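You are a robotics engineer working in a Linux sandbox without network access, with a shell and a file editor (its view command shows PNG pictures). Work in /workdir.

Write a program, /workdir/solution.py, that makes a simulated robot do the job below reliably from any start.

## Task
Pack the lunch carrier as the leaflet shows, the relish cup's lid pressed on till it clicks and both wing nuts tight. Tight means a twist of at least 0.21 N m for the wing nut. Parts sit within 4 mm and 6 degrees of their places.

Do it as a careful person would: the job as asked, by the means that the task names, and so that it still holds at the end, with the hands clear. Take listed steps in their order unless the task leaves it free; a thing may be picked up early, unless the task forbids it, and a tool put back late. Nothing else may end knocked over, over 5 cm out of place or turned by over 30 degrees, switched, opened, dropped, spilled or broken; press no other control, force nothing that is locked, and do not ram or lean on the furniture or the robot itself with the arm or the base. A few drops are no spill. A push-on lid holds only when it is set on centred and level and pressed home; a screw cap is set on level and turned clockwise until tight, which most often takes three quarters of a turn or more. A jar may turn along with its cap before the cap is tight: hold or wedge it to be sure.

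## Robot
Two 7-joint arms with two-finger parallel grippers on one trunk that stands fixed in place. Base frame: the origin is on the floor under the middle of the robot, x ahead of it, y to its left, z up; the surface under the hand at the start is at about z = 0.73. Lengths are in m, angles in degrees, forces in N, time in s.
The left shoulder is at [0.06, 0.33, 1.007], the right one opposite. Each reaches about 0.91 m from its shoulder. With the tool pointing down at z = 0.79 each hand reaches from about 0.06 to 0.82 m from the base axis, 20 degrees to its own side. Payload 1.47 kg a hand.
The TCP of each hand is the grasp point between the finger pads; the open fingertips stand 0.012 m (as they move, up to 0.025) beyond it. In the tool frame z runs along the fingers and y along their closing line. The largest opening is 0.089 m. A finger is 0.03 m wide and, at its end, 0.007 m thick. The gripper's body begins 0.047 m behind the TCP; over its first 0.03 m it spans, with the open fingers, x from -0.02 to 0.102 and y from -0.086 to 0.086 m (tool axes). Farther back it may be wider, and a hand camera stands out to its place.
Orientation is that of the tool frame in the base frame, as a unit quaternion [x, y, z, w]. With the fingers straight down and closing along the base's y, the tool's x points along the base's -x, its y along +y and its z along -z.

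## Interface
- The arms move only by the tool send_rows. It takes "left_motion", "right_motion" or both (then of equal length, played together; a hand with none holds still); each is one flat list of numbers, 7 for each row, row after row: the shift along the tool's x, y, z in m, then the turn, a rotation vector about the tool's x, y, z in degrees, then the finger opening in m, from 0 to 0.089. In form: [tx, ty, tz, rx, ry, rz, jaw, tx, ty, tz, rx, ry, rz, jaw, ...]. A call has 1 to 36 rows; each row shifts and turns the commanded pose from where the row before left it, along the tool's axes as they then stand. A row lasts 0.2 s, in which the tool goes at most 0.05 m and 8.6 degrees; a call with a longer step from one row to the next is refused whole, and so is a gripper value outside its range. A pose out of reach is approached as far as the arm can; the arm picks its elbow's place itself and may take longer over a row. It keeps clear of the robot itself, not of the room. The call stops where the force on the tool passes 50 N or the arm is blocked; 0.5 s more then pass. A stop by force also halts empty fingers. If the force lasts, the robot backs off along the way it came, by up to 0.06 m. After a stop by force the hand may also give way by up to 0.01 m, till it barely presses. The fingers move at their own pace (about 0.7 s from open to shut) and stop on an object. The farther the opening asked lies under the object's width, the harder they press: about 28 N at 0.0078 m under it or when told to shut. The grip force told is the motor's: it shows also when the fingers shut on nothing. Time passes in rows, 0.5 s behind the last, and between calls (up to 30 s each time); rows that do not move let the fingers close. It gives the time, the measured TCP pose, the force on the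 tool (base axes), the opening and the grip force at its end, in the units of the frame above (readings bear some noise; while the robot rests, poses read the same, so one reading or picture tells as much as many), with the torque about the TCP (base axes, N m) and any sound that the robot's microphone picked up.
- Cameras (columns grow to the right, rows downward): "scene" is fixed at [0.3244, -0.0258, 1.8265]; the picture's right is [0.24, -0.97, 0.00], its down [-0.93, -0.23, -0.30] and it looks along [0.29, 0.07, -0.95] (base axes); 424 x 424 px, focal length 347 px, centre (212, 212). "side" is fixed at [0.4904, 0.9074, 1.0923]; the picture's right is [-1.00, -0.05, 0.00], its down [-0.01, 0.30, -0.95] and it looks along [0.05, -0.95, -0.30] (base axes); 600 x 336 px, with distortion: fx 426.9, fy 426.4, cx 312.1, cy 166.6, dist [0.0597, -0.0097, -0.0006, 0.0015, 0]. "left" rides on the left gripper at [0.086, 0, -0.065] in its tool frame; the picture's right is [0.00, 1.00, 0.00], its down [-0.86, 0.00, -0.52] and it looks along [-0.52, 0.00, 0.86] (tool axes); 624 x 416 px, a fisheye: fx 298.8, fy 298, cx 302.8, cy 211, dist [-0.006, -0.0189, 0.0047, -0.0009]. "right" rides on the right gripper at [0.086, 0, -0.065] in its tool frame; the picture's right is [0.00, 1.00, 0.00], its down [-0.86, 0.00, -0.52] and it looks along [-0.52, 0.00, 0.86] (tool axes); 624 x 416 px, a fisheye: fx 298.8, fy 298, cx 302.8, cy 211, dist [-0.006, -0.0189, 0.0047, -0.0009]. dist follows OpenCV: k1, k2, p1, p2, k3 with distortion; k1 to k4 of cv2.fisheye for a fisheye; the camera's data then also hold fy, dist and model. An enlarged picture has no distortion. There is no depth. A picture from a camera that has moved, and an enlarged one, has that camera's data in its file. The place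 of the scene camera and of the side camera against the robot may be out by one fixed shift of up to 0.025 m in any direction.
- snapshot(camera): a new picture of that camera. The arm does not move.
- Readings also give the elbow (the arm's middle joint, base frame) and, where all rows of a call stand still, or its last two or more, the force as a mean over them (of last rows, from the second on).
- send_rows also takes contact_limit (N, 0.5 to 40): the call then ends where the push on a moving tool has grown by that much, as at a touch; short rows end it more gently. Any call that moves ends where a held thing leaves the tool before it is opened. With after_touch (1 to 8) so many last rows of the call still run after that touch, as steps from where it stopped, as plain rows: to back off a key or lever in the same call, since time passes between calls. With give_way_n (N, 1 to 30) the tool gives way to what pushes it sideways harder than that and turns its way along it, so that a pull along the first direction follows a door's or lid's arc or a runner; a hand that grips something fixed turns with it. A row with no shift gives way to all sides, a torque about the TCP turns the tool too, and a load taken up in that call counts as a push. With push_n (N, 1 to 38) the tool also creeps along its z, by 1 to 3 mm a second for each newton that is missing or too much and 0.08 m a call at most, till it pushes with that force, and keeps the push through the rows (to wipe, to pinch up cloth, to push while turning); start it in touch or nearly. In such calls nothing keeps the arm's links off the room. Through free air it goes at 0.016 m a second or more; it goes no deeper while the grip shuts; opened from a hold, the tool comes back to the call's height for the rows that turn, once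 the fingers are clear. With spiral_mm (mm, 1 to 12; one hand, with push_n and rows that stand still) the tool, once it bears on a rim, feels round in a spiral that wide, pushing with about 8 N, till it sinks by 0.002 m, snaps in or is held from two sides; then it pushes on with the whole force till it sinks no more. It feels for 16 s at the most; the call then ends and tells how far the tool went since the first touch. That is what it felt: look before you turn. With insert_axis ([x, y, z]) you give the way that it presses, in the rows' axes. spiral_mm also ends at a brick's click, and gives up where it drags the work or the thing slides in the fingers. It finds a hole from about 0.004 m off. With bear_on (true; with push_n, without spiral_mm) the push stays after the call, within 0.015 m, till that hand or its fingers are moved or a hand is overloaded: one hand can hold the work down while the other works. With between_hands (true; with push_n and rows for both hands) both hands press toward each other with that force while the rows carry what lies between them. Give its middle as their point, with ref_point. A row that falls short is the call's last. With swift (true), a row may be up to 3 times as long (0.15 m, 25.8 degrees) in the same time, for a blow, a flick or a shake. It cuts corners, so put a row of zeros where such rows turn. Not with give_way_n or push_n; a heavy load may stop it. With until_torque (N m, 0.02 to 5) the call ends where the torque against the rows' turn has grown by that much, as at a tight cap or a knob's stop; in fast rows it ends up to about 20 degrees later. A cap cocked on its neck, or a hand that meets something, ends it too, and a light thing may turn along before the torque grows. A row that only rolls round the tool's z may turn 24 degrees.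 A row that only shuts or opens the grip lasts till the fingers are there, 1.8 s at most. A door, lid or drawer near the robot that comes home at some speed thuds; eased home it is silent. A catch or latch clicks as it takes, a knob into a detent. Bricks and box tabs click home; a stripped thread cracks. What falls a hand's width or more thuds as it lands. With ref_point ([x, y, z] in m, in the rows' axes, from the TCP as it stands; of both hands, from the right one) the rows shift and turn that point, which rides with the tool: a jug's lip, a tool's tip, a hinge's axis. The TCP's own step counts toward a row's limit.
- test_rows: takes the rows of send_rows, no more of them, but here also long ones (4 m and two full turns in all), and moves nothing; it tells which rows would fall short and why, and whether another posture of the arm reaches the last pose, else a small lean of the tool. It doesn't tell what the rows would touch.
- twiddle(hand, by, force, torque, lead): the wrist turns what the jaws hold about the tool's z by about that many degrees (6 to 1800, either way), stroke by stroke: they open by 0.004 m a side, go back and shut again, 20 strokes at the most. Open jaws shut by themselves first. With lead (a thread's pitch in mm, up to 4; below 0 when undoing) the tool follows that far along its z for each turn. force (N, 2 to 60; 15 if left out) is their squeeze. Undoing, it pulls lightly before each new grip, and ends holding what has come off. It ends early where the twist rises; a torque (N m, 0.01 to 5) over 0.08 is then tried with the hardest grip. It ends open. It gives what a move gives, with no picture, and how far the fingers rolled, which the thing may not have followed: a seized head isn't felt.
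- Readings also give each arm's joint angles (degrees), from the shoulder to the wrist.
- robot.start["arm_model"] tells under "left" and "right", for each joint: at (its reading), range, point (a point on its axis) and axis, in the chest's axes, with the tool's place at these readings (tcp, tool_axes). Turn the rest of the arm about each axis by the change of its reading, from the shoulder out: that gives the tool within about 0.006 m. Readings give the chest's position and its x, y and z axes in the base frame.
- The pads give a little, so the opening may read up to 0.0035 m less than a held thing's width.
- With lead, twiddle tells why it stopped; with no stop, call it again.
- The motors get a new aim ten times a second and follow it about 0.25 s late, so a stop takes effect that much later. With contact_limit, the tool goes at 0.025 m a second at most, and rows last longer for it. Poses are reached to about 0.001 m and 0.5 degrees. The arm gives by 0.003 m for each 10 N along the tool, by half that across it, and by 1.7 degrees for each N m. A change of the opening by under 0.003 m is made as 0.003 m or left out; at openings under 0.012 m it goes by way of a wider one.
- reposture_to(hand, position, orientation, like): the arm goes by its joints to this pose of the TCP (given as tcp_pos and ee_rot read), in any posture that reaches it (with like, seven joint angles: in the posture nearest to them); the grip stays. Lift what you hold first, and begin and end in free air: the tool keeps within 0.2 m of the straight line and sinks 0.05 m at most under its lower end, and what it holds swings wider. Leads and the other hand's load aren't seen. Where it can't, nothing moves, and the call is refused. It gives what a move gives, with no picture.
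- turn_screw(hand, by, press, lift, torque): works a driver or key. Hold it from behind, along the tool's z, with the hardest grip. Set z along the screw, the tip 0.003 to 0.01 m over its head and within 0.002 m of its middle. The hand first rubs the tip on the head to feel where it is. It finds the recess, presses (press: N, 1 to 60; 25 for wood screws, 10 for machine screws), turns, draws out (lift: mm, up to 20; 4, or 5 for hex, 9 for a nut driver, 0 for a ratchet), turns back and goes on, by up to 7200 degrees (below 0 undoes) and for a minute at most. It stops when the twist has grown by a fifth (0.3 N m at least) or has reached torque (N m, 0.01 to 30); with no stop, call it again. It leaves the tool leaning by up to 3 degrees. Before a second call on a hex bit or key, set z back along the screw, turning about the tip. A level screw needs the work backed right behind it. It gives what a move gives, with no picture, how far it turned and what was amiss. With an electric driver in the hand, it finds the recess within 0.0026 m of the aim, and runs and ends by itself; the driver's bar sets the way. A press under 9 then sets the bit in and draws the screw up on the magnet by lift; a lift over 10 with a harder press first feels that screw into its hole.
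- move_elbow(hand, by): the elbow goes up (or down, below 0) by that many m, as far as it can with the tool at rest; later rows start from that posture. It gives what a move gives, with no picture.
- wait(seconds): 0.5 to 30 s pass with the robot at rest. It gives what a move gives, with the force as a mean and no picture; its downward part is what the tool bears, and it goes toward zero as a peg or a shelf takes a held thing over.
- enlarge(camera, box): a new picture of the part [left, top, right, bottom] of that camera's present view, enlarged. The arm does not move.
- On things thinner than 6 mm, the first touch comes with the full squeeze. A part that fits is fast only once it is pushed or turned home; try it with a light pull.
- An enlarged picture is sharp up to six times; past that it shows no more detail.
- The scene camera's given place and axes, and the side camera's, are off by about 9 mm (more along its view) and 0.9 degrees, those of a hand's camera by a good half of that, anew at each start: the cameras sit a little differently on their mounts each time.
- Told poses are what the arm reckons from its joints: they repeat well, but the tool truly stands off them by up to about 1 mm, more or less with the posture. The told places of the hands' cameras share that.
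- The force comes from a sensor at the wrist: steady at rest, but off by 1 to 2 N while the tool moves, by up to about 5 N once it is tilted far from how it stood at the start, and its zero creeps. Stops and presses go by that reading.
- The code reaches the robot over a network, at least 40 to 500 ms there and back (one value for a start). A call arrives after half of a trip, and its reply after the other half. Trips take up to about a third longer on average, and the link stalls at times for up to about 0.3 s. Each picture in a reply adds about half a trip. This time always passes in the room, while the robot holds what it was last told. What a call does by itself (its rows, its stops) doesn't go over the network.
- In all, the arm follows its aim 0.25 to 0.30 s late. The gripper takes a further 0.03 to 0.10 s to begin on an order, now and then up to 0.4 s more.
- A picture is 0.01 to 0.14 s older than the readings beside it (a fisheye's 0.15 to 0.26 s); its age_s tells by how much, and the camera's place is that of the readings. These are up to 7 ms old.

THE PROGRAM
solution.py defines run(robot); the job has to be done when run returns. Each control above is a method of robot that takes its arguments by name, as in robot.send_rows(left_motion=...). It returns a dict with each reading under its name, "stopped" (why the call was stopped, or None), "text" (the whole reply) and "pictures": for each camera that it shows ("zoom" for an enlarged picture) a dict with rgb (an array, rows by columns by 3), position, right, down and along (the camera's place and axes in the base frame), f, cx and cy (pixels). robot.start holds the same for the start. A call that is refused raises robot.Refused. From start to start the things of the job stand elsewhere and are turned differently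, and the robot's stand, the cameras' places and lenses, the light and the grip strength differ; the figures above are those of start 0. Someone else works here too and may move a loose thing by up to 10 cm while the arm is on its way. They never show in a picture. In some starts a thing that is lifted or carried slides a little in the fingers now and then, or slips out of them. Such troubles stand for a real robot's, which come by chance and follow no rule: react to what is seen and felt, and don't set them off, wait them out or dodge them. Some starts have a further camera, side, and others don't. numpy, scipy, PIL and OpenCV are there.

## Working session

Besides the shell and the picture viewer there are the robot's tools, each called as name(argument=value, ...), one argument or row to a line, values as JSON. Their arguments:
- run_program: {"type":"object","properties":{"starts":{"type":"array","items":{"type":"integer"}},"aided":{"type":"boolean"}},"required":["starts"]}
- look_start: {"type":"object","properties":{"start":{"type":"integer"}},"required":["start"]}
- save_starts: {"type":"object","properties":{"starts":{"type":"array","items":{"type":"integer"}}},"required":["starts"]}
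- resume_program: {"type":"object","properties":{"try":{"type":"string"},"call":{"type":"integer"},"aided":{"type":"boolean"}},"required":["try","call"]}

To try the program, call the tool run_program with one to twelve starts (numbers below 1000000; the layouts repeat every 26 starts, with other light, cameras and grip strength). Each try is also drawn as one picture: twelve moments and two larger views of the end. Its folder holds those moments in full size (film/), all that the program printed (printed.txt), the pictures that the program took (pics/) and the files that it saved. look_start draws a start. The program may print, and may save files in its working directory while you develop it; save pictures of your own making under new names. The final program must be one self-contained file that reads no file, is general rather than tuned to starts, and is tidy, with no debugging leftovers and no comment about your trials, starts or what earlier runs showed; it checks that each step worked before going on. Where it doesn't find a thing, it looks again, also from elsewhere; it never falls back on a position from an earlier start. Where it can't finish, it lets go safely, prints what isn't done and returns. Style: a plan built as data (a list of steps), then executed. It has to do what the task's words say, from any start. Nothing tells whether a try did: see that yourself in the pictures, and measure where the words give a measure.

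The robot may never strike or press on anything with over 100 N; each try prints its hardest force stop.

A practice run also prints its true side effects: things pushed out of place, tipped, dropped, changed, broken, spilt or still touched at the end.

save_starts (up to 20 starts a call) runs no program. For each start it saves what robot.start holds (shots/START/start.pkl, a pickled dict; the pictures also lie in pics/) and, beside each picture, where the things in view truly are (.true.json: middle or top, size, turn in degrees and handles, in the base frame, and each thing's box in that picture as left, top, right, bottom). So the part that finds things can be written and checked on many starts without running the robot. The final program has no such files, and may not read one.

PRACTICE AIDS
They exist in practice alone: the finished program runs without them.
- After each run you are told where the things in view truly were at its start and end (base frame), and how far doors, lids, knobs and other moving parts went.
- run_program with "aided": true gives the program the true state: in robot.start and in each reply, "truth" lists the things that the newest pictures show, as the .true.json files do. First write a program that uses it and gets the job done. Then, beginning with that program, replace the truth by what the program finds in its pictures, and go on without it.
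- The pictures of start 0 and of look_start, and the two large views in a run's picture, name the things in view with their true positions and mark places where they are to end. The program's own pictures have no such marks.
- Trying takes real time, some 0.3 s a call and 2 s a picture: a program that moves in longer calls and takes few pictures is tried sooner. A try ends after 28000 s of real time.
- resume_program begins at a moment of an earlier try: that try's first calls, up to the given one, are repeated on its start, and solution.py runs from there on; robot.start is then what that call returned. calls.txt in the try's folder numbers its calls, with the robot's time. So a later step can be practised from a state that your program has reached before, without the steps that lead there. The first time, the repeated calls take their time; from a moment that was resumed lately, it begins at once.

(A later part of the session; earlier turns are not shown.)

```bash
cd /workdir; ls; ls src dev runs; cat src/10_geometry.py src/20_gripper.py
```

```text
dev
pics
runs
shots
solution.py
src
start0
dev:
ba.py
base.py
fing.py
fing2.py
fing3.py
fing4.py
fing5.py
fing6.py
geo.py
lib.py
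mont.py
montage.py
showlog.py

runs:
003_start9
004_start6
005_start0
006_start13
006_start14
006_start18
006_start22
006_start8
007_start6

src:
10_geometry.py
20_gripper.py
30_vision.py
import itertools
from dataclasses import dataclass, field

import cv2
import numpy as np
from scipy.spatial.transform import Rotation

MM = 0.001
X, Y, Z = np.eye(3)


# ---------------------------------------------------------------- geometry

def unit(v):
    return np.asarray(v, float) / (np.linalg.norm(v, axis=-1, keepdims=True) + 1e-12)


def rot(axis, degrees):
    return Rotation.from_rotvec(unit(axis) * degrees, degrees=True).as_matrix()


def pose(place=(0, 0, 0), axes=np.eye(3)):
    T = np.eye(4)
    T[:3, :3], T[:3, 3] = axes, place
    return T


def turn(axis, degrees):
    return pose(axes=rot(axis, degrees))


def inv(T):
    return pose(-T[:3, :3].T @ T[:3, 3], T[:3, :3].T)


def carry(T, points):
    return np.asarray(points, float) @ T[:3, :3].T + T[:3, 3]


def shifted(T, by):
    return pose(by) @ T


def twist(v):
    return pose(v[:3], Rotation.from_rotvec(v[3:]).as_matrix())


def untwist(T):
    return np.r_[T[:3, 3], Rotation.from_matrix(T[:3, :3]).as_rotvec()]


def gap(A, B):
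    """Distance (m) and angle (degrees) between two poses."""
    v = untwist(inv(A) @ B)
    return np.linalg.norm(v[:3]), np.degrees(np.linalg.norm(v[3:]))


def wrap(degrees, period=360):
    return (degrees + period / 2) % period - period / 2


def yaw_of(T):
    return np.degrees(np.arctan2(T[1, 0], T[0, 0]))


def tilt_of(T):
    return np.degrees(np.arccos(np.clip(T[2, 2], -1, 1)))


def level(place, yaw):
    return pose(place, rot(Z, yaw))


def flat(v):
    return np.array([v[0], v[1], 0.0])


def blend(A, B, share):
    v = untwist(inv(A) @ B)
    return A @ twist(v * share)


def grid(*axes):
    return np.stack(np.meshgrid(*axes, indexing="ij"), -1).reshape(-1, len(axes))


def span(half, step):
    n = int(round(half / step))
    return np.arange(-n, n + 1) * step


class Box:
    """A solid box, given by its ranges in mm."""

    def __init__(self, x, y, z):
        self.low, self.high = np.sort(np.array([x, y, z], float) * MM, axis=1).T

    def distance(self, points):
        out = np.maximum(self.low - points, points - self.high)
        return np.linalg.norm(np.maximum(out, 0), axis=1) + np.minimum(out.max(1), 0)

    def blocks(self, eye, points):
        rays = points - eye + 1e-12
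        a, b = (self.low - eye) / rays, (self.high - eye) / rays
        enter, leave = np.minimum(a, b).max(1), np.maximum(a, b).min(1)
        return (np.minimum(leave, 1) - np.maximum(enter, 0)) * np.linalg.norm(rays, axis=1) > 0.4 * MM

    def skin(self, step=6 * MM):
        points = grid(*[np.linspace(a, b, int((b - a) / step) + 2) for a, b in zip(self.low, self.high)])
        return points[self.distance(points) > -1e-6]


class Drum:
    """A solid upright cylinder, given in mm."""

    def __init__(self, radius, z, x=0):
        self.radius, self.z, self.centre = radius * MM, np.array(z) * MM, np.array([x * MM, 0])

    def blocks(self, eye, points):
        rays = points - eye + 1e-12
        start = eye[:2] - self.centre
        a, b = (rays[:, :2] ** 2).sum(1), rays[:, :2] @ start
        root = np.sqrt(np.maximum(b * b - a * (start @ start - self.radius ** 2), 0))
        ends = np.sort((self.z[:, None] - eye[2]) / rays[:, 2], axis=0)
        enter, leave = np.maximum((-b - root) / a, ends[0]), np.minimum((-b + root) / a, ends[1])
        return (np.minimum(leave, 1) - np.maximum(enter, 0)) * np.linalg.norm(rays, axis=1) > 0.4 * MM

    def skin(self, step=6 * MM):
        a = np.linspace(0, 2 * np.pi, int(2 * np.pi * self.radius / step) + 4, endpoint=False)
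        ring = self.centre + self.radius * np.c_[np.cos(a), np.sin(a)]
        heights = np.linspace(*self.z, int(np.ptp(self.z) / step) + 2)
        return np.vstack([np.c_[ring, np.full(len(a), z)] for z in heights])


def hidden(solids, eye, points):
    out = np.zeros(len(points), bool)
    for solid in solids:
        out |= solid.blocks(eye, points)
    return out


# Outlines are arrays with a row for each point: its place, then its tangent. They are given in mm.

def arc(centre, radius, n, start=0, end=360):
    a = np.radians(start + (np.arange(n) + 0.5) * (end - start) / n)
    out = np.c_[np.cos(a), np.sin(a), 0 * a]
    return np.c_[(centre + radius * out) * MM, np.cross(Z, out)]


def line(a, b, n):
    a, b = np.array(a, float), np.array(b, float)
    return np.c_[(a + (np.arange(n)[:, None] + 0.5) / n * (b - a)) * MM, np.tile(unit(b - a), (n, 1))]


def flanks(eye, x, radius, z, n):
    """The two side lines of an upright cylinder, as seen from eye."""
    to = eye[:2] / MM - (x, 0)
    far = np.linalg.norm(to)
    if far < 1.5 * radius:
        return np.zeros((0, 6))
    angles = np.arctan2(to[1], to[0]) + np.array([-1, 1]) * np.arccos(radius / far)
    feet = [(x + radius * np.cos(a), radius * np.sin(a)) for a in angles]
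    return np.vstack([line((*foot, z[0]), (*foot, z[1]), n) for foot in feet])


def placed(T, outline):
    return np.c_[carry(T, outline[:, :3]), outline[:, 3:] @ T[:3, :3].T]


# ---------------------------------------------------------------- the gripper

WIDE_OPEN = 0.089
CAMERA_MOUNT = pose((0.0864, 0, -0.0644), rot(Y, -31.15) @ rot(Z, 90))


def fingertip(opening):
    """How far the fingertips stand beyond the TCP; the linkage draws them back as it opens."""
    return np.sqrt(0.055 ** 2 - (opening / 2 - 0.0089) ** 2) - 0.0305


def finger_solids(opening, margin=0.0):
    inner, tip, m = opening / 2 / MM, fingertip(opening) / MM, margin
    return [Box((-wide - m, wide + m), (side * (inner + near - m), side * (inner + far + m)), (back, tip - short + m))
            for side in (-1, 1)
            for wide, near, far, back, short in ((15.8, 0, 7, tip - 40, 0), (8, 0, 14, tip - 40, 10),
                                                 (17, 0, 23, -50, 37), (12, 0, 44, -85, 52))]


BODY_SOLIDS = [Box((-24, 24), (-53, 53), (-75, -46)), Box((-31, 31), (-53, 53), (-115, -75)),
               Box((-42, 42), (-53, 53), (-200, -115)), Box((-59, -30), (-20, 20), (-125, -76))]
CAMERA_SOLIDS = [Box((70, 112), (-20, 20), (-100, -52)), Box((30, 80), (-12, 12), (-135, -80))]


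def finger_outline(opening):
    """The edges of the fingers that the hand's own camera sees against the background."""
    tip, parts = fingertip(opening) / MM - 0.2, []
    for side in (-1, 1):
        def at(x, out, back):
            return x, side * (opening / 2 / MM + out), tip - back

        parts += [line(at(-14.6, 0.05, 3), at(-14.6, 0.05, 33), 16), line(at(15.8, 3, 1), at(15.8, 5.2, 1), 4),
                  line(at(15.8, 7.06, 3), at(15.8, 7.06, 10), 6), line(at(-11, 0.05, 0), at(11, 0.05, 0), 10),
                  line(at(7.6, 14.1, 16), at(7.6, 14.1, 35), 12), line(at(7.6, 11.5, 9.87), at(7.6, 13.5, 9.87), 4)]
    return np.vstack(parts)
```

```bash
cd /workdir; cat src/30_vision.py; cat dev/lib.py dev/base.py dev/showlog.py dev/mont.py
```

```text
# ---------------------------------------------------------------- pictures and model fitting

def sample(image, pixels):
    flat_pixels = np.clip(pixels.reshape(-1, 2), -9, 9999).astype(np.float32)
    count = len(flat_pixels)
    rows = np.resize(flat_pixels, (count // 1024 + 1, 1024, 2))
    values = cv2.remap(image, rows, None, cv2.INTER_LINEAR, borderMode=cv2.BORDER_REPLICATE)
    return values.reshape(-1, *image.shape[2:])[:count].reshape(*pixels.shape[:-1], *image.shape[2:])


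class View:
    """A hand camera's picture, with the poses of the tool and the camera when it was taken."""

    def __init__(self, picture, mount, opening):
        axes = Rotation.from_matrix(np.c_[picture["right"], picture["down"], picture["along"]]).as_matrix()
        self.tool = pose(picture["position"], axes) @ inv(CAMERA_MOUNT)
        self.camera = self.tool @ mount
        self.opening = opening
        self.rgb = picture["rgb"]
        self.focal = np.array([picture["f"], picture.get("fy", picture["f"])])
        self.centre = np.array([picture["cx"], picture["cy"]]) - 0.5
        self.lens = picture["dist"] if picture.get("model") == "fisheye" else None
        self.size = np.array(self.rgb.shape[1::-1])
        self.image = cv2.GaussianBlur(16 * np.sqrt(self.rgb.astype(np.float32) + 4), (0, 0), 0.8)
        self.fields = {}

    @property
    def eye(self):
        return self.camera[:3, 3]

    def project(self, points):
        p = carry(inv(self.camera), points)
        if self.lens is None:
            return self.centre + self.focal * p[..., :2] / np.maximum(p[..., 2:], 1e-4)
        r = np.linalg.norm(p[..., :2], axis=-1, keepdims=True) + 1e-12
        a = np.arctan2(r, p[..., 2:])
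        bent = a * np.polyval([*self.lens[::-1], 1], np.minimum(a, 1.5) ** 2)
        return self.centre + self.focal * p[..., :2] / r * bent

    def scale(self, point):
        """Pixels for each metre at a point."""
        return self.focal[0] / np.linalg.norm(point - self.eye)

    def inside(self, pixels, border=3):
        return ((pixels > border) & (pixels < self.size - border)).all(-1)

    def behind_hand(self, points):
        back = inv(self.tool)
        solids = finger_solids(self.opening, 0.5) + BODY_SOLIDS[:2]
        return hidden(solids, carry(back, self.eye), carry(back, points))

    def shows(self, points):
        return self.inside(self.project(points)) & ~self.behind_hand(points)

    def normals(self, outline):
        pixels = self.project(outline[..., :3])
        along = unit(self.project(outline[..., :3] + 1e-4 * outline[..., 3:]) - pixels)
        return pixels, along[..., ::-1] * (1, -1)

    def colour(self, points):
        """The middle colour of those points that are in sight, or None."""
        points = points[self.shows(points)]
        return np.median(sample(self.rgb, self.project(points)), axis=0) if len(points) > 2 else None

    def field(self, blur):
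        """Edge directions as doubled angles, of length near 1 on clear edges and near 0 elsewhere."""
        blur = round(2 * max(blur, 0.5)) / 2
        if blur not in self.fields:
            image = cv2.GaussianBlur(self.image, (0, 0), max(0.5, blur / 2))
            gx, gy = (cv2.Sobel(image, cv2.CV_32F, *d, scale=1 / 8) for d in ((1, 0), (0, 1)))
            xx, yy, xy = (cv2.GaussianBlur(v.sum(2), (0, 0), blur) for v in (gx * gx, gy * gy, gx * gy))
            self.fields[blur] = np.dstack([xx - yy, 2 * xy]) / (xx + yy + 9 / max(1, blur) ** 1.5)[..., None]
        return self.fields[blur]

    def agreement(self, outline, blur):
        """For each outline point, how well the picture has an edge along it (1 at best, 0 by chance)."""
        pixels, n = self.normals(outline)
        f = sample(self.field(blur), pixels)
        return (f[..., 0] * (n[..., 0] ** 2 - n[..., 1] ** 2) + f[..., 1] * 2 * n[..., 0] * n[..., 1]) * self.inside(pixels)

    def edges(self, outline, reach):
        """The clearest near edge across each outline point: its pixel, the normal, and whether there is one."""
        pixels, n = self.normals(outline)
        steps = span(reach + 1, 0.5)
        across = pixels[:, None] + steps[:, None] * n[:, None]
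        profile = sum(sample(self.image, across + k * n[:, None, ::-1] * (1, -1)) for k in (-1.5, 0, 1.5)) / 3
        slope = np.linalg.norm(profile[:, 2:] - profile[:, :-2], axis=2)
        before, here, after, steps = slope[:, :-2], slope[:, 1:-1], slope[:, 2:], steps[2:-2]
        merit = np.where((here >= before) & (here > after) & (here > 2), np.sqrt(here), 0)
        merit = merit * np.exp(-(steps / reach) ** 2)
        best = np.arange(len(outline)), merit.argmax(1)
        bend = np.minimum(before[best] - 2 * here[best] + after[best], -1e-6)
        offset = steps[best[1]] + np.clip(0.25 * (before[best] - after[best]) / bend, -0.5, 0.5)
        return pixels + offset[:, None] * n, n, (merit[best] > 0) & self.inside(pixels)


def solve(misses, x, sigma, soft):
    """Robust Gauss-Newton: makes misses(x) (pixels) small, while x stays within about sigma of zero."""
    for _ in range(5):
        r = misses(x)
        slopes = np.column_stack([(misses(x + 1e-6 * e) - r) / 1e-6 for e in np.eye(len(x))])
        weighted = slopes.T / (1 + (r / soft) ** 2)
        x = x - np.linalg.solve(weighted @ slopes + np.diag(sigma ** -2.0), weighted @ r + x * sigma ** -2.0)
    return x


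def leeway(shift, rise, tilt, yaw):
    """How far a fit may leave its guess, in mm and degrees of the thing's own axes."""
    return np.r_[np.array([shift, shift, rise]) * MM, np.radians([tilt, tilt, yaw])] + 1e-7


def seen_outline(shape, T, view, screens=()):
    """The outline points of a shape at T that the view can show; screens are (shape, pose) pairs in the way."""
    outline = shape.outline(carry(inv(T), view.eye))
    points = carry(T, outline[:, :3])
    keep = view.shows(points)
    for other, at in screens:
        keep &= ~hidden(other.solids, carry(inv(at), view.eye), carry(inv(at), points))
    return outline[keep]


def match(shape, T, views, screens=()):
    """How well the views show the shape at T: near 1 if they do, near 0 if not."""
    parts = [v.agreement(placed(T, seen_outline(shape, T, v, screens)), 1) for v in views]
    values = np.concatenate(parts)
    return values.sum() / max(len(values), 30)


def refine(shape, guess, views, sigma, reaches=(2.0, 1.2, 0.7, 0.4), screens=()):
    """Draws a pose onto the edges in the views; reaches are the search widths in mm, round by round."""
    x = np.zeros(6)
    for reach in reaches:
        T, marks = guess @ twist(x), []
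        for view in views:
            outline = seen_outline(shape, T, view, screens)
            if len(outline) > 5:
                width = max(2.0, reach * MM * view.scale(carry(T, outline[:, :3].mean(0))))
                pixels, n, found = view.edges(placed(T, outline), width)
                marks.append((view, outline[found, :3], pixels[found], n[found]))
        if not marks:
            break

        def misses(v):
            at = guess @ twist(v)
            return np.concatenate([((w.project(carry(at, p)) - q) * n).sum(1) for w, p, q, n in marks])

        x = solve(misses, x, sigma, max(0.7, width / 4))
    return guess @ twist(x)


def search(shape, poses, shifts, view, blur, keep=4, screens=(), points=60):
    """Tries each pose at each shift and gives the best few that differ; blur (mm) is how loosely they must fit."""
    found = []
    for T in poses:
        middle = shifted(T, shifts.mean(0))
        outline = shape.outline(carry(inv(middle), view.eye))
        if np.ptp(shifts, axis=0).max() < 0.05:
            outline = seen_outline(shape, middle, view, screens)
        if len(outline) < 8:
            continue
        outline = placed(T, outline[np.linspace(0, len(outline) - 1, min(points, len(outline))).astype(int)])
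        width = blur * MM * view.scale(outline[:, :3].mean(0) + shifts.mean(0))
        scores = view.agreement(outline + np.c_[shifts, 0 * shifts][:, None], width).mean(1)
        for _ in range(keep):
            i = scores.argmax()
            found.append((scores[i], shifted(T, shifts[i])))
            scores[np.linalg.norm(shifts - shifts[i], axis=1) < 4 * blur * MM] = -1
    best = []
    for _, T in sorted(found, key=lambda f: -f[0]):
        if all(gap(T, B)[0] > 3 * blur * MM or gap(T, B)[1] > 25 for B in best):
            best.append(T)
        if len(best) == keep:
            break
    return best


def find_mount(views):
    """The camera's true place on the hand, from the fingers in its pictures; and how well they fit."""
    outlines = [placed(view.tool, finger_outline(view.opening)) for view in views]
    mount, offset = CAMERA_MOUNT, np.zeros(3)
    for half, step in ((24 * MM, 3 * MM), (3 * MM, 0.75 * MM)):
        shifts = offset + grid(*[span(half, step)] * 3)
        scores = 0
        for view, outline in zip(views, outlines):
            view.camera = view.tool @ CAMERA_MOUNT
            moves = np.c_[shifts @ view.tool[:3, :3].T, 0 * shifts][:, None]
            scores = scores + view.agreement(outline - moves, 0.5 * step * view.scale(view.tool[:3, 3])).mean(1)
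        offset = shifts[np.argmax(scores)]
    x, rough = np.zeros(6), shifted(CAMERA_MOUNT, offset)

    def misses(v):
        for view in views:
            view.camera = view.tool @ rough @ twist(v)
        return np.concatenate([((view.project(outline[:, :3]) - q) * n).sum(1) * found
                               for view, outline, (q, n, found) in zip(views, outlines, marks)])

    for reach in (8, 5, 3, 2):
        for view in views:
            view.camera = view.tool @ rough @ twist(x)
        marks = [view.edges(outline, reach) for view, outline in zip(views, outlines)]
        x = solve(misses, x, leeway(10, 10, 0.6, 0.6), max(0.7, reach / 4))
    found = np.concatenate([m[2] for m in marks])
    return rough @ twist(x), np.mean(found & (np.abs(misses(x)) < 0.8))
import glob,pickle,sys,time
from PIL import Image, ImageDraw
for f in sorted(glob.glob('/workdir/src/*.py')): exec(compile(open(f).read(),f,'exec'))
np.set_printoptions(suppress=True,linewidth=200,precision=2)
def draw(view,P,col=(0,255,255),im=None):
    if im is None: im=view.rgb.copy()
    for u,v in view.project(P[:,:3]):
        if abs(u)<1e4 and abs(v)<1e4: cv2.circle(im,(int(round(u)),int(round(v))),1,col,-1)
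    return im
def sheet(ims,cols,sc=1,labels=None,out='/tmp/m.png'):
    ims=[Image.fromarray(i) for i in ims]
    if sc!=1: ims=[i.resize((int(i.width*sc),int(i.height*sc)),Image.LANCZOS) for i in ims]
    w=max(i.width for i in ims);h=max(i.height for i in ims)
    M=Image.new('RGB',(w*cols,h*((len(ims)+cols-1)//cols)))
    for k,im in enumerate(ims):
        if labels: ImageDraw.Draw(im).text((3,3),str(labels[k]),fill=(255,255,0))
        M.paste(im,((k%cols)*w,(k//cols)*h))
    M.save(out)
import pickle, time
import numpy as np, cv2
from scipy.spatial.transform import Rotation as Rot
DOWN=np.diag([-1.,1,-1])
def rz(a): return Rot.from_euler('z',a,degrees=True).as_matrix()
def ry(a): return Rot.from_euler('y',a,degrees=True).as_matrix()
def rx(a): return Rot.from_euler('x',a,degrees=True).as_matrix()
class X:
    def __init__(s,robot):
        s.r=robot; s.last=robot.start; s.log=[]
        s.jaw={h:min(.089,s.last[h+'_opening']) for h in('left','right')}
    def pose(s,h): return np.array(s.last[h+'_tcp_pos']),Rot.from_quat(s.last[h+'_ee_rot']).as_matrix()
    def go(s,h,p,R,jaw=None,step=.04,turn=8,**kw):
        p0,R0=s.pose(h); p=np.array(p,float)
        if jaw is not None: s.jaw[h]=jaw
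        rv=Rot.from_matrix(R0.T@R).as_rotvec()
        n=int(max(1,np.ceil(np.linalg.norm(p-p0)/step),np.ceil(np.degrees(np.linalg.norm(rv))/turn)))
        rows=[];Rc=R0
        for i in range(n):
            rows.append(list(Rc.T@(p-p0)/n)+list(np.degrees(rv)/n)+[s.jaw[h]]); Rc=Rc@Rot.from_rotvec(rv/n).as_matrix()
        for i in range(0,n,36):
            s.last=s.r.send_rows(**{h+'_motion':[float(v) for r in rows[i:i+36] for v in r]},**kw)
        return s.last
    def snap(s,cam,tag=''):
        r=s.r.snapshot(camera=cam); p=r['pictures'][cam]; s.log.append((tag,cam,p,{k:v for k,v in s.last.items() if k!='pictures'},r.get('truth'))); return p
    def zoom(s,cam,box,tag=''):
        r=s.r.enlarge(camera=cam,box=[int(b) for b in box]); p=r['pictures']['zoom']; s.log.append((tag,cam+'_zoom',p,{k:v for k,v in s.last.items() if k!='pictures'},r.get('truth'))); return p
    def save(s): pickle.dump(s.log,open('log.pkl','wb'))
def proj(p,P):
    d=np.atleast_2d(P)-p['position']; x,y,z=d@p['right'],d@p['down'],d@p['along']
    if p.get('model')=='fisheye':
        r=np.hypot(x,y)+1e-12; t=np.arctan2(r,z); k=p['dist']; td=t*(1+k[0]*t**2+k[1]*t**4+k[2]*t**6+k[3]*t**8)
        return np.c_[p['cx']+p['f']*td*x/r,p['cy']+p['fy']*td*y/r]
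    return np.c_[p['cx']+p['f']*x/z,p['cy']+p.get('fy',p['f'])*y/z]
def boxat(p,P,half):
    u,v=proj(p,P)[0]; h=half*p['f']/np.linalg.norm(np.array(P)-p['position']); H,W=p['rgb'].shape[:2]
    return [max(0,u-h*W/H),max(0,v-h),min(W,u+h*W/H),min(H,v+h)]
import sys,pickle
from PIL import Image, ImageDraw
L=pickle.load(open(sys.argv[1]+'/log.pkl','rb'))
if len(sys.argv)<3:
    for i,l in enumerate(L): print(i,l[0],l[1],l[2]['rgb'].shape)
    sys.exit()
ids=eval(sys.argv[2]); cols=int(sys.argv[3]); sc=float(sys.argv[4]) if len(sys.argv)>4 else 1
ims=[]
for i in ids:
    im=Image.fromarray(L[i][2]['rgb'])
    if sc!=1: im=im.resize((int(im.width*sc),int(im.height*sc)),Image.LANCZOS)
    ImageDraw.Draw(im).text((3,3),f'{i} {L[i][0]} {L[i][1]}',fill=(255,255,0)); ims.append(im)
w=max(i.width for i in ims);h=max(i.height for i in ims)
M=Image.new('RGB',(w*cols,h*((len(ims)+cols-1)//cols)))
for k,im in enumerate(ims): M.paste(im,((k%cols)*w,(k//cols)*h))
M.save('/tmp/m.png')
import sys
from PIL import Image, ImageDraw
cols=int(sys.argv[1]); sc=float(sys.argv[2])
ims=[]
for f in sys.argv[3:]:
    im=Image.open(f).convert('RGB')
    if sc!=1: im=im.resize((int(im.width*sc),int(im.height*sc)),Image.LANCZOS)
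    ImageDraw.Draw(im).text((3,3),'/'.join(f.split('/')[-3:]),fill=(255,255,0)); ims.append(im)
w=max(i.width for i in ims);h=max(i.height for i in ims)
M=Image.new('RGB',(w*cols,h*((len(ims)+cols-1)//cols)))
for k,im in enumerate(ims): M.paste(im,((k%cols)*w,(k//cols)*h))
M.save('/tmp/m.png')
```

```bash
cd /workdir; python dev/showlog.py runs/007_start6 "[4,5,6,7,8,9,10,11]" 4 0.75; cp /tmp/m.png /tmp/a.png; python dev/showlog.py runs/007_start6 "range(12,20)" 4 0.75; cp /tmp/m.png /tmp/b.png; cat solution.py | tail -60
```

```text
    d=np.atleast_2d(P)-p['position']; x,y,z=d@p['right'],d@p['down'],d@p['along']
    if p.get('model')=='fisheye':
        r=np.hypot(x,y)+1e-12; t=np.arctan2(r,z); k=p['dist']; td=t*(1+k[0]*t**2+k[1]*t**4+k[2]*t**6+k[3]*t**8)
        return np.c_[p['cx']+p['f']*td*x/r,p['cy']+p['fy']*td*y/r]
    return np.c_[p['cx']+p['f']*x/z,p['cy']+p.get('fy',p['f'])*y/z]
def boxat(p,P,half):
    u,v=proj(p,P)[0]; h=half*p['f']/np.linalg.norm(np.array(P)-p['position']); H,W=p['rgb'].shape[:2]
    return [max(0,u-h*W/H),max(0,v-h),min(W,u+h*W/H),min(H,v+h)]
def run(robot):
    x=X(robot)
    T={}
    for t in robot.start['truth']: T.setdefault(t['name'],[]).append(t)
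    c=lambda n,i=0: np.array(T[n][i]['centre'])
    def rest(): x.last=robot.wait(seconds=.7)
    def show(tag,r): 
        x.last=r; print(tag,r['clock'],(np.array(r['right_tcp_pos'])*1000).round(1),r['right_ee_rot'],r['right_force'],r['right_opening'],r['stopped'])
    show('go',x.go('right',[.45,-.3,.95],DOWN@rz(10),jaw=.02))
    show('wait',robot.wait(seconds=.5));show('wait',robot.wait(seconds=.5))
    for i in range(2): show('zero',robot.send_rows(right_motion=[0,0,0,0,0,0,.02]))
    for i in range(5): show('x.3',robot.send_rows(right_motion=[.0003,0,0,0,0,0,.02]))
    for i in range(3): show('x-.3',robot.send_rows(right_motion=[-.0003,0,0,0,0,0,.02]))
    for i in range(3): show('z1',robot.send_rows(right_motion=[0,0,.001,0,0,0,.02]))
    for i in range(2):
        show('y50',robot.send_rows(right_motion=[0,.025,0,0,0,0,.02]*2+[0,0,0,0,0,0,.02]))
        show('y-50',robot.send_rows(right_motion=[0,-.025,0,0,0,0,.02]*2+[0,0,0,0,0,0,.02]))
    show('go',x.go('right',[.44,-.28,.775],DOWN@rz(10)))
    r=robot.send_rows(right_motion=[0,0,.005,0,0,0,.02]*6,contact_limit=4); show('touch',r); print(r['text'][:300], '...', r['text'][-300:])
    show('wait',robot.wait(seconds=.5))
    for i in range(2): show('zero',robot.send_rows(right_motion=[0,0,0,0,0,0,.02]))
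    for i in range(3): show('z1',robot.send_rows(right_motion=[0,0,.001,0,0,0,.02]))
    for i in range(2): show('zero',robot.send_rows(right_motion=[0,0,0,0,0,0,.02]))
    show('z-10',robot.send_rows(right_motion=[0,0,-.01,0,0,0,.02]))
    r=robot.send_rows(right_motion=[0,0,.001,0,0,0,.02]*15,contact_limit=2); show('touch',r)
    show('z-10',robot.send_rows(right_motion=[0,0,-.01,0,0,0,.02]))
    print(robot.test_rows(right_motion=[0,0,-.1,0,0,0,.02, -.4,0,0,0,0,0,.02]))
    x.go('right',[.45,-.3,1.0],DOWN@rz(10))
    for h in('left','right'):
        x.go(h,x.pose(h)[0],DOWN@rz(10 if h=='right' else -10),jaw=.05); rest(); rest(); p=x.snap(h,'finger'); x.zoom(h,[180,190,430,416],'finger')
    def look(h,P,half,tag,views):
        sg=1 if h=='right' else -1
        for psi,ty,d in views:
            R=DOWN@rz(sg*psi)@ry(ty); x.go(h,np.array(P)-R@np.array([0,0,d]),R,jaw=.089); rest()
            pp,RR=x.pose(h); q=dict(p); C=RR@np.array([[0,-.8563,-.5164],[1,0,0],[0,-.5164,.8563]])
            q.update(position=pp+RR@[.086,0,-.065],right=C[:,0],down=C[:,1],along=C[:,2])
            x.zoom(h,boxat(q,P,half),tag)
    V=[(20,0,.1),(100,0,.1),(20,0,.16),(20,-20,.12)]
    look('right',c('wing nut',0),.025,'nut0',[(20,0,.11),(100,0,.11),(180,0,.11),(90,0,.11),(20,-20,.11)])
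    look('right',c('wing nut',1),.025,'nut1',[(20,-10,.1),(90,0,.1),(10,-30,.1)])
    look('right',c('carrier handle'),.09,'handle',[(10,-20,.14),(10,0,.12),(90,0,.12),(50,0,.14)])
    look('right',c('green lunch pan'),.08,'green',[(20,0,.12),(20,-30,.12)])
    look('right',c('blue lunch pan'),.08,'blue',[(20,0,.12),(20,-30,.12)])
    x.go('right',[.42,-.4,1.05],DOWN@rz(10))
    look('left',c('relish cup'),.04,'cup',[(10,-10,.1),(10,-30,.1),(80,0,.1)])
    look('left',c('relish cup lid'),.04,'cuplid',[(10,-10,.1),(10,-30,.1),(80,0,.1)])
    look('left',c('lunch pan lid'),.06,'lid',[(10,-10,.1),(10,-30,.1),(80,0,.1)])
    look('left',c('yellow lunch pan'),.08,'yellow',[(20,0,.12),(20,-30,.12)])
    look('left',c('red lunch pan'),.08,'red',[(20,0,.12),(20,-30,.12)])
    x.go('left',[.5,.2,1.05],DOWN@rz(-10))
    look('left',c('carrier frame'),.13,'frame',[(10,0,.18),(10,-30,.2),(90,0,.18),(180,0,.18),(90,0,.18)])
    x.save()
```

View /tmp/a.png

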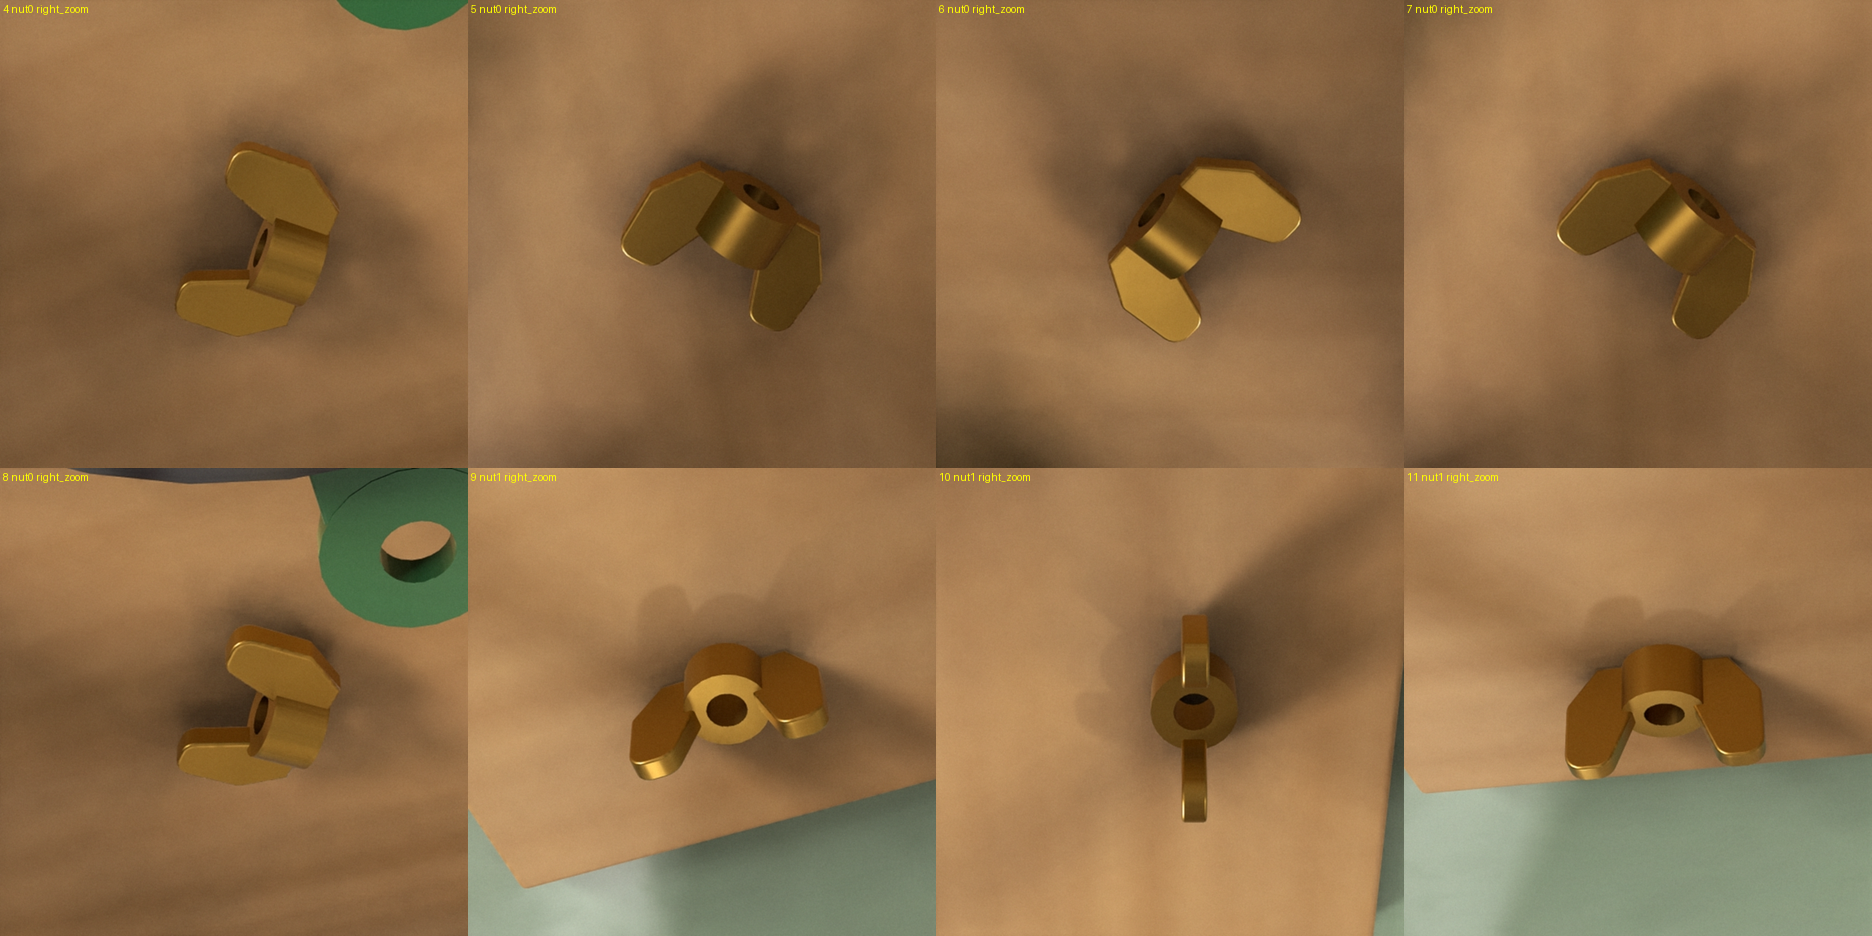

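View /tmp/b.png

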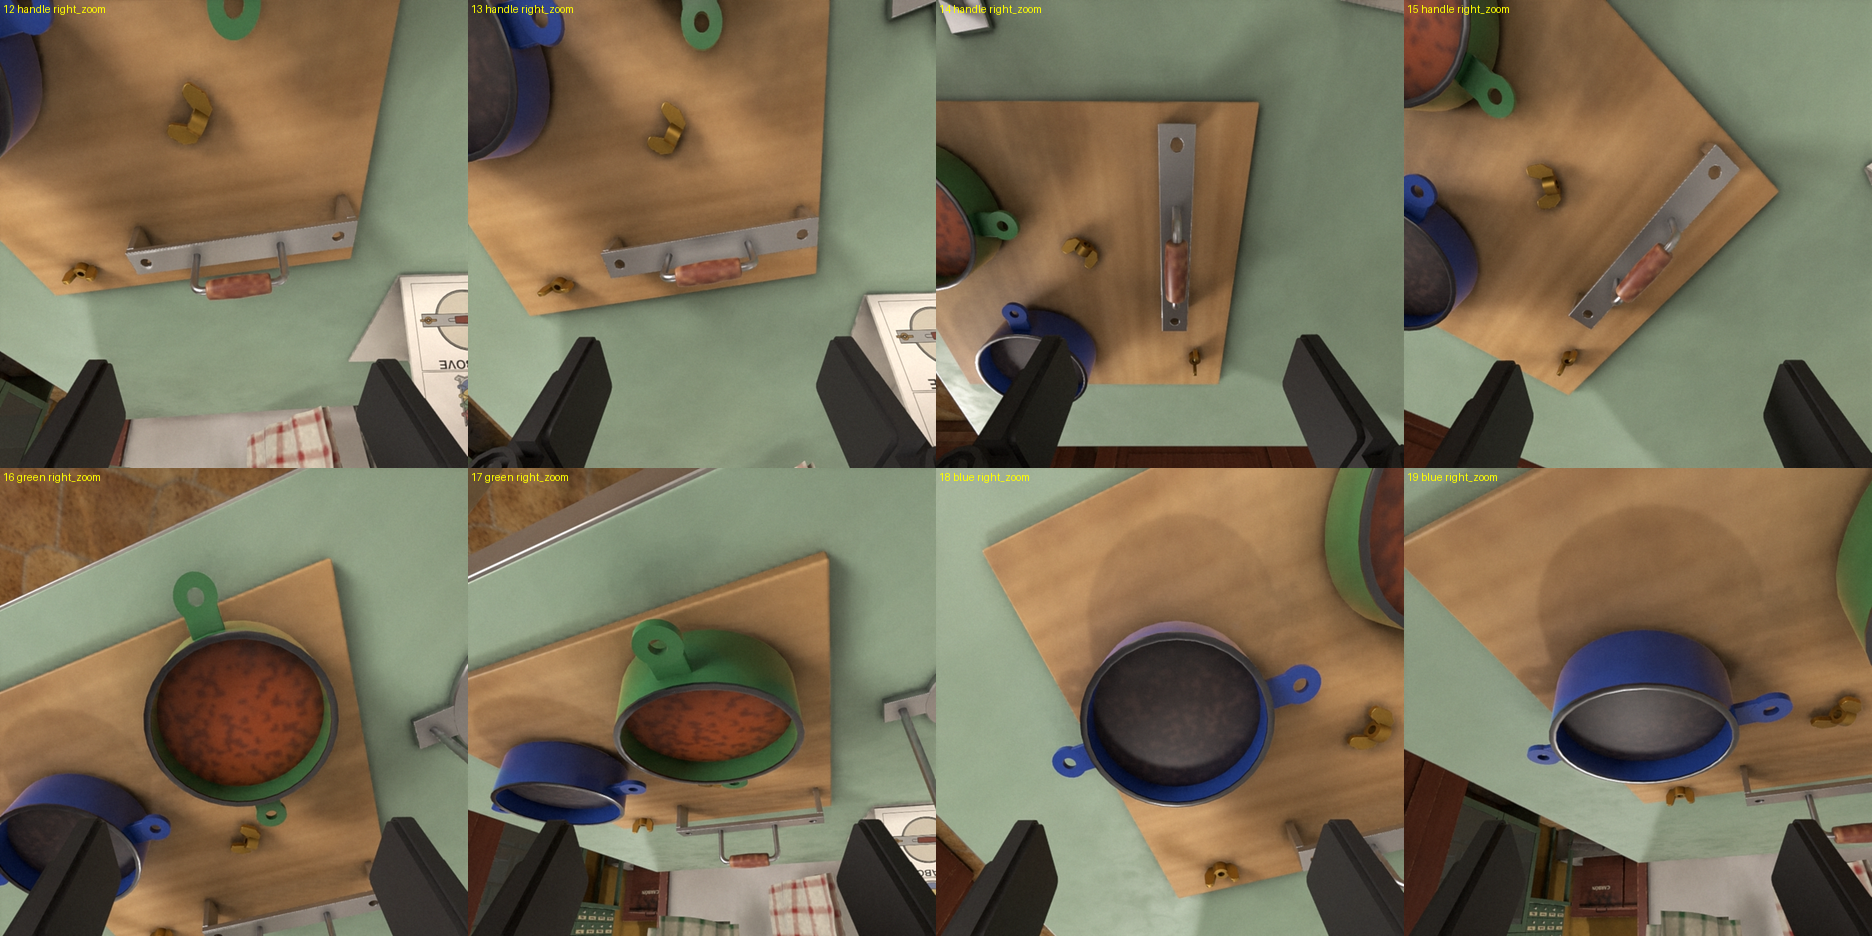

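```bash
cd /workdir; python dev/showlog.py runs/007_start6 "range(20,29)" 5 0.6; cp /tmp/m.png /tmp/a.png; python dev/showlog.py runs/007_start6 "range(29,38)" 5 0.6; cp /tmp/m.png /tmp/b.png; python -c "
import pickle
L=pickle.load(open('runs/007_start6/log.pkl','rb'))
for t in L[33][4]: print(t)
"
```

```text
{'name': 'carrier frame', 'centre': [0.59, 0.013, 0.83], 'size': [0.172, 0.12, 0.2], 'yaw': -83.0, 'tilt': 0, 'foot_top_z': [0.73, 0.93]}
{'name': 'blue lunch pan', 'centre': [0.588, -0.349, 0.759], 'size': [0.17, 0.112, 0.043], 'yaw': 91.0, 'tilt': 0, 'foot_top_z': [0.738, 0.781]}
{'name': 'yellow lunch pan', 'centre': [0.51, 0.429, 0.759], 'size': [0.17, 0.112, 0.043], 'yaw': 137.0, 'tilt': 0, 'foot_top_z': [0.738, 0.781]}
{'name': 'green lunch pan', 'centre': [0.53, -0.188, 0.759], 'size': [0.17, 0.112, 0.043], 'yaw': 178.0, 'tilt': 0, 'foot_top_z': [0.738, 0.781]}
{'name': 'red lunch pan', 'centre': [0.56, 0.23, 0.759], 'size': [0.17, 0.112, 0.043], 'yaw': 0.0, 'tilt': 0, 'foot_top_z': [0.738, 0.781]}
{'name': 'relish cup', 'centre': [0.77, 0.29, 0.75], 'size': [0.046, 0.046, 0.024], 'yaw': -90.0, 'tilt': 0, 'foot_top_z': [0.738, 0.762]}
{'name': 'lunch pan lid', 'centre': [0.733, 0.385, 0.751], 'size': [0.112, 0.112, 0.027], 'yaw': -90.0, 'tilt': 0, 'foot_top_z': [0.738, 0.765]}
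{'name': 'carrier handle', 'centre': [0.735, -0.21, 0.778], 'size': [0.172, 0.024, 0.079], 'yaw': -90.0, 'tilt': 0, 'foot_top_z': [0.738, 0.817]}
{'name': 'relish cup lid', 'centre': [0.735, 0.188, 0.744], 'size': [0.053, 0.053, 0.012], 'yaw': -90.0, 'tilt': 0, 'foot_top_z': [0.738, 0.75]}
{'name': 'wing nut', 'centre': [0.649, -0.225, 0.745], 'size': [0.032, 0.014, 0.019], 'yaw': -40.0, 'tilt': 90, 'foot_top_z': [0.738, 0.752]}
{'name': 'wing nut', 'centre': [0.76, -0.365, 0.747], 'size': [0.032, 0.014, 0.019], 'yaw': -90.0, 'tilt': 0, 'foot_top_z': [0.738, 0.757]}
{'name': 'parts board', 'centre': [0.63, -0.265, 0.734], 'size': [0.31, 0.33, 0.008], 'yaw': -90.0, 'tilt': 0, 'foot_top_z': [0.73, 0.738]}
{'name': 'parts board', 'centre': [0.63, 0.305, 0.734], 'size': [0.31, 0.33, 0.008], 'yaw': -90.0, 'tilt': 0, 'foot_top_z': [0.73, 0.738]}
{'name': 'lunch carrier leaflet', 'centre': [0.958, 0.14, 0.863], 'size': [0.42, 0.193, 0.265], 'yaw': -98.0, 'tilt': 0, 'foot_top_z': [0.73, 0.995]}
```

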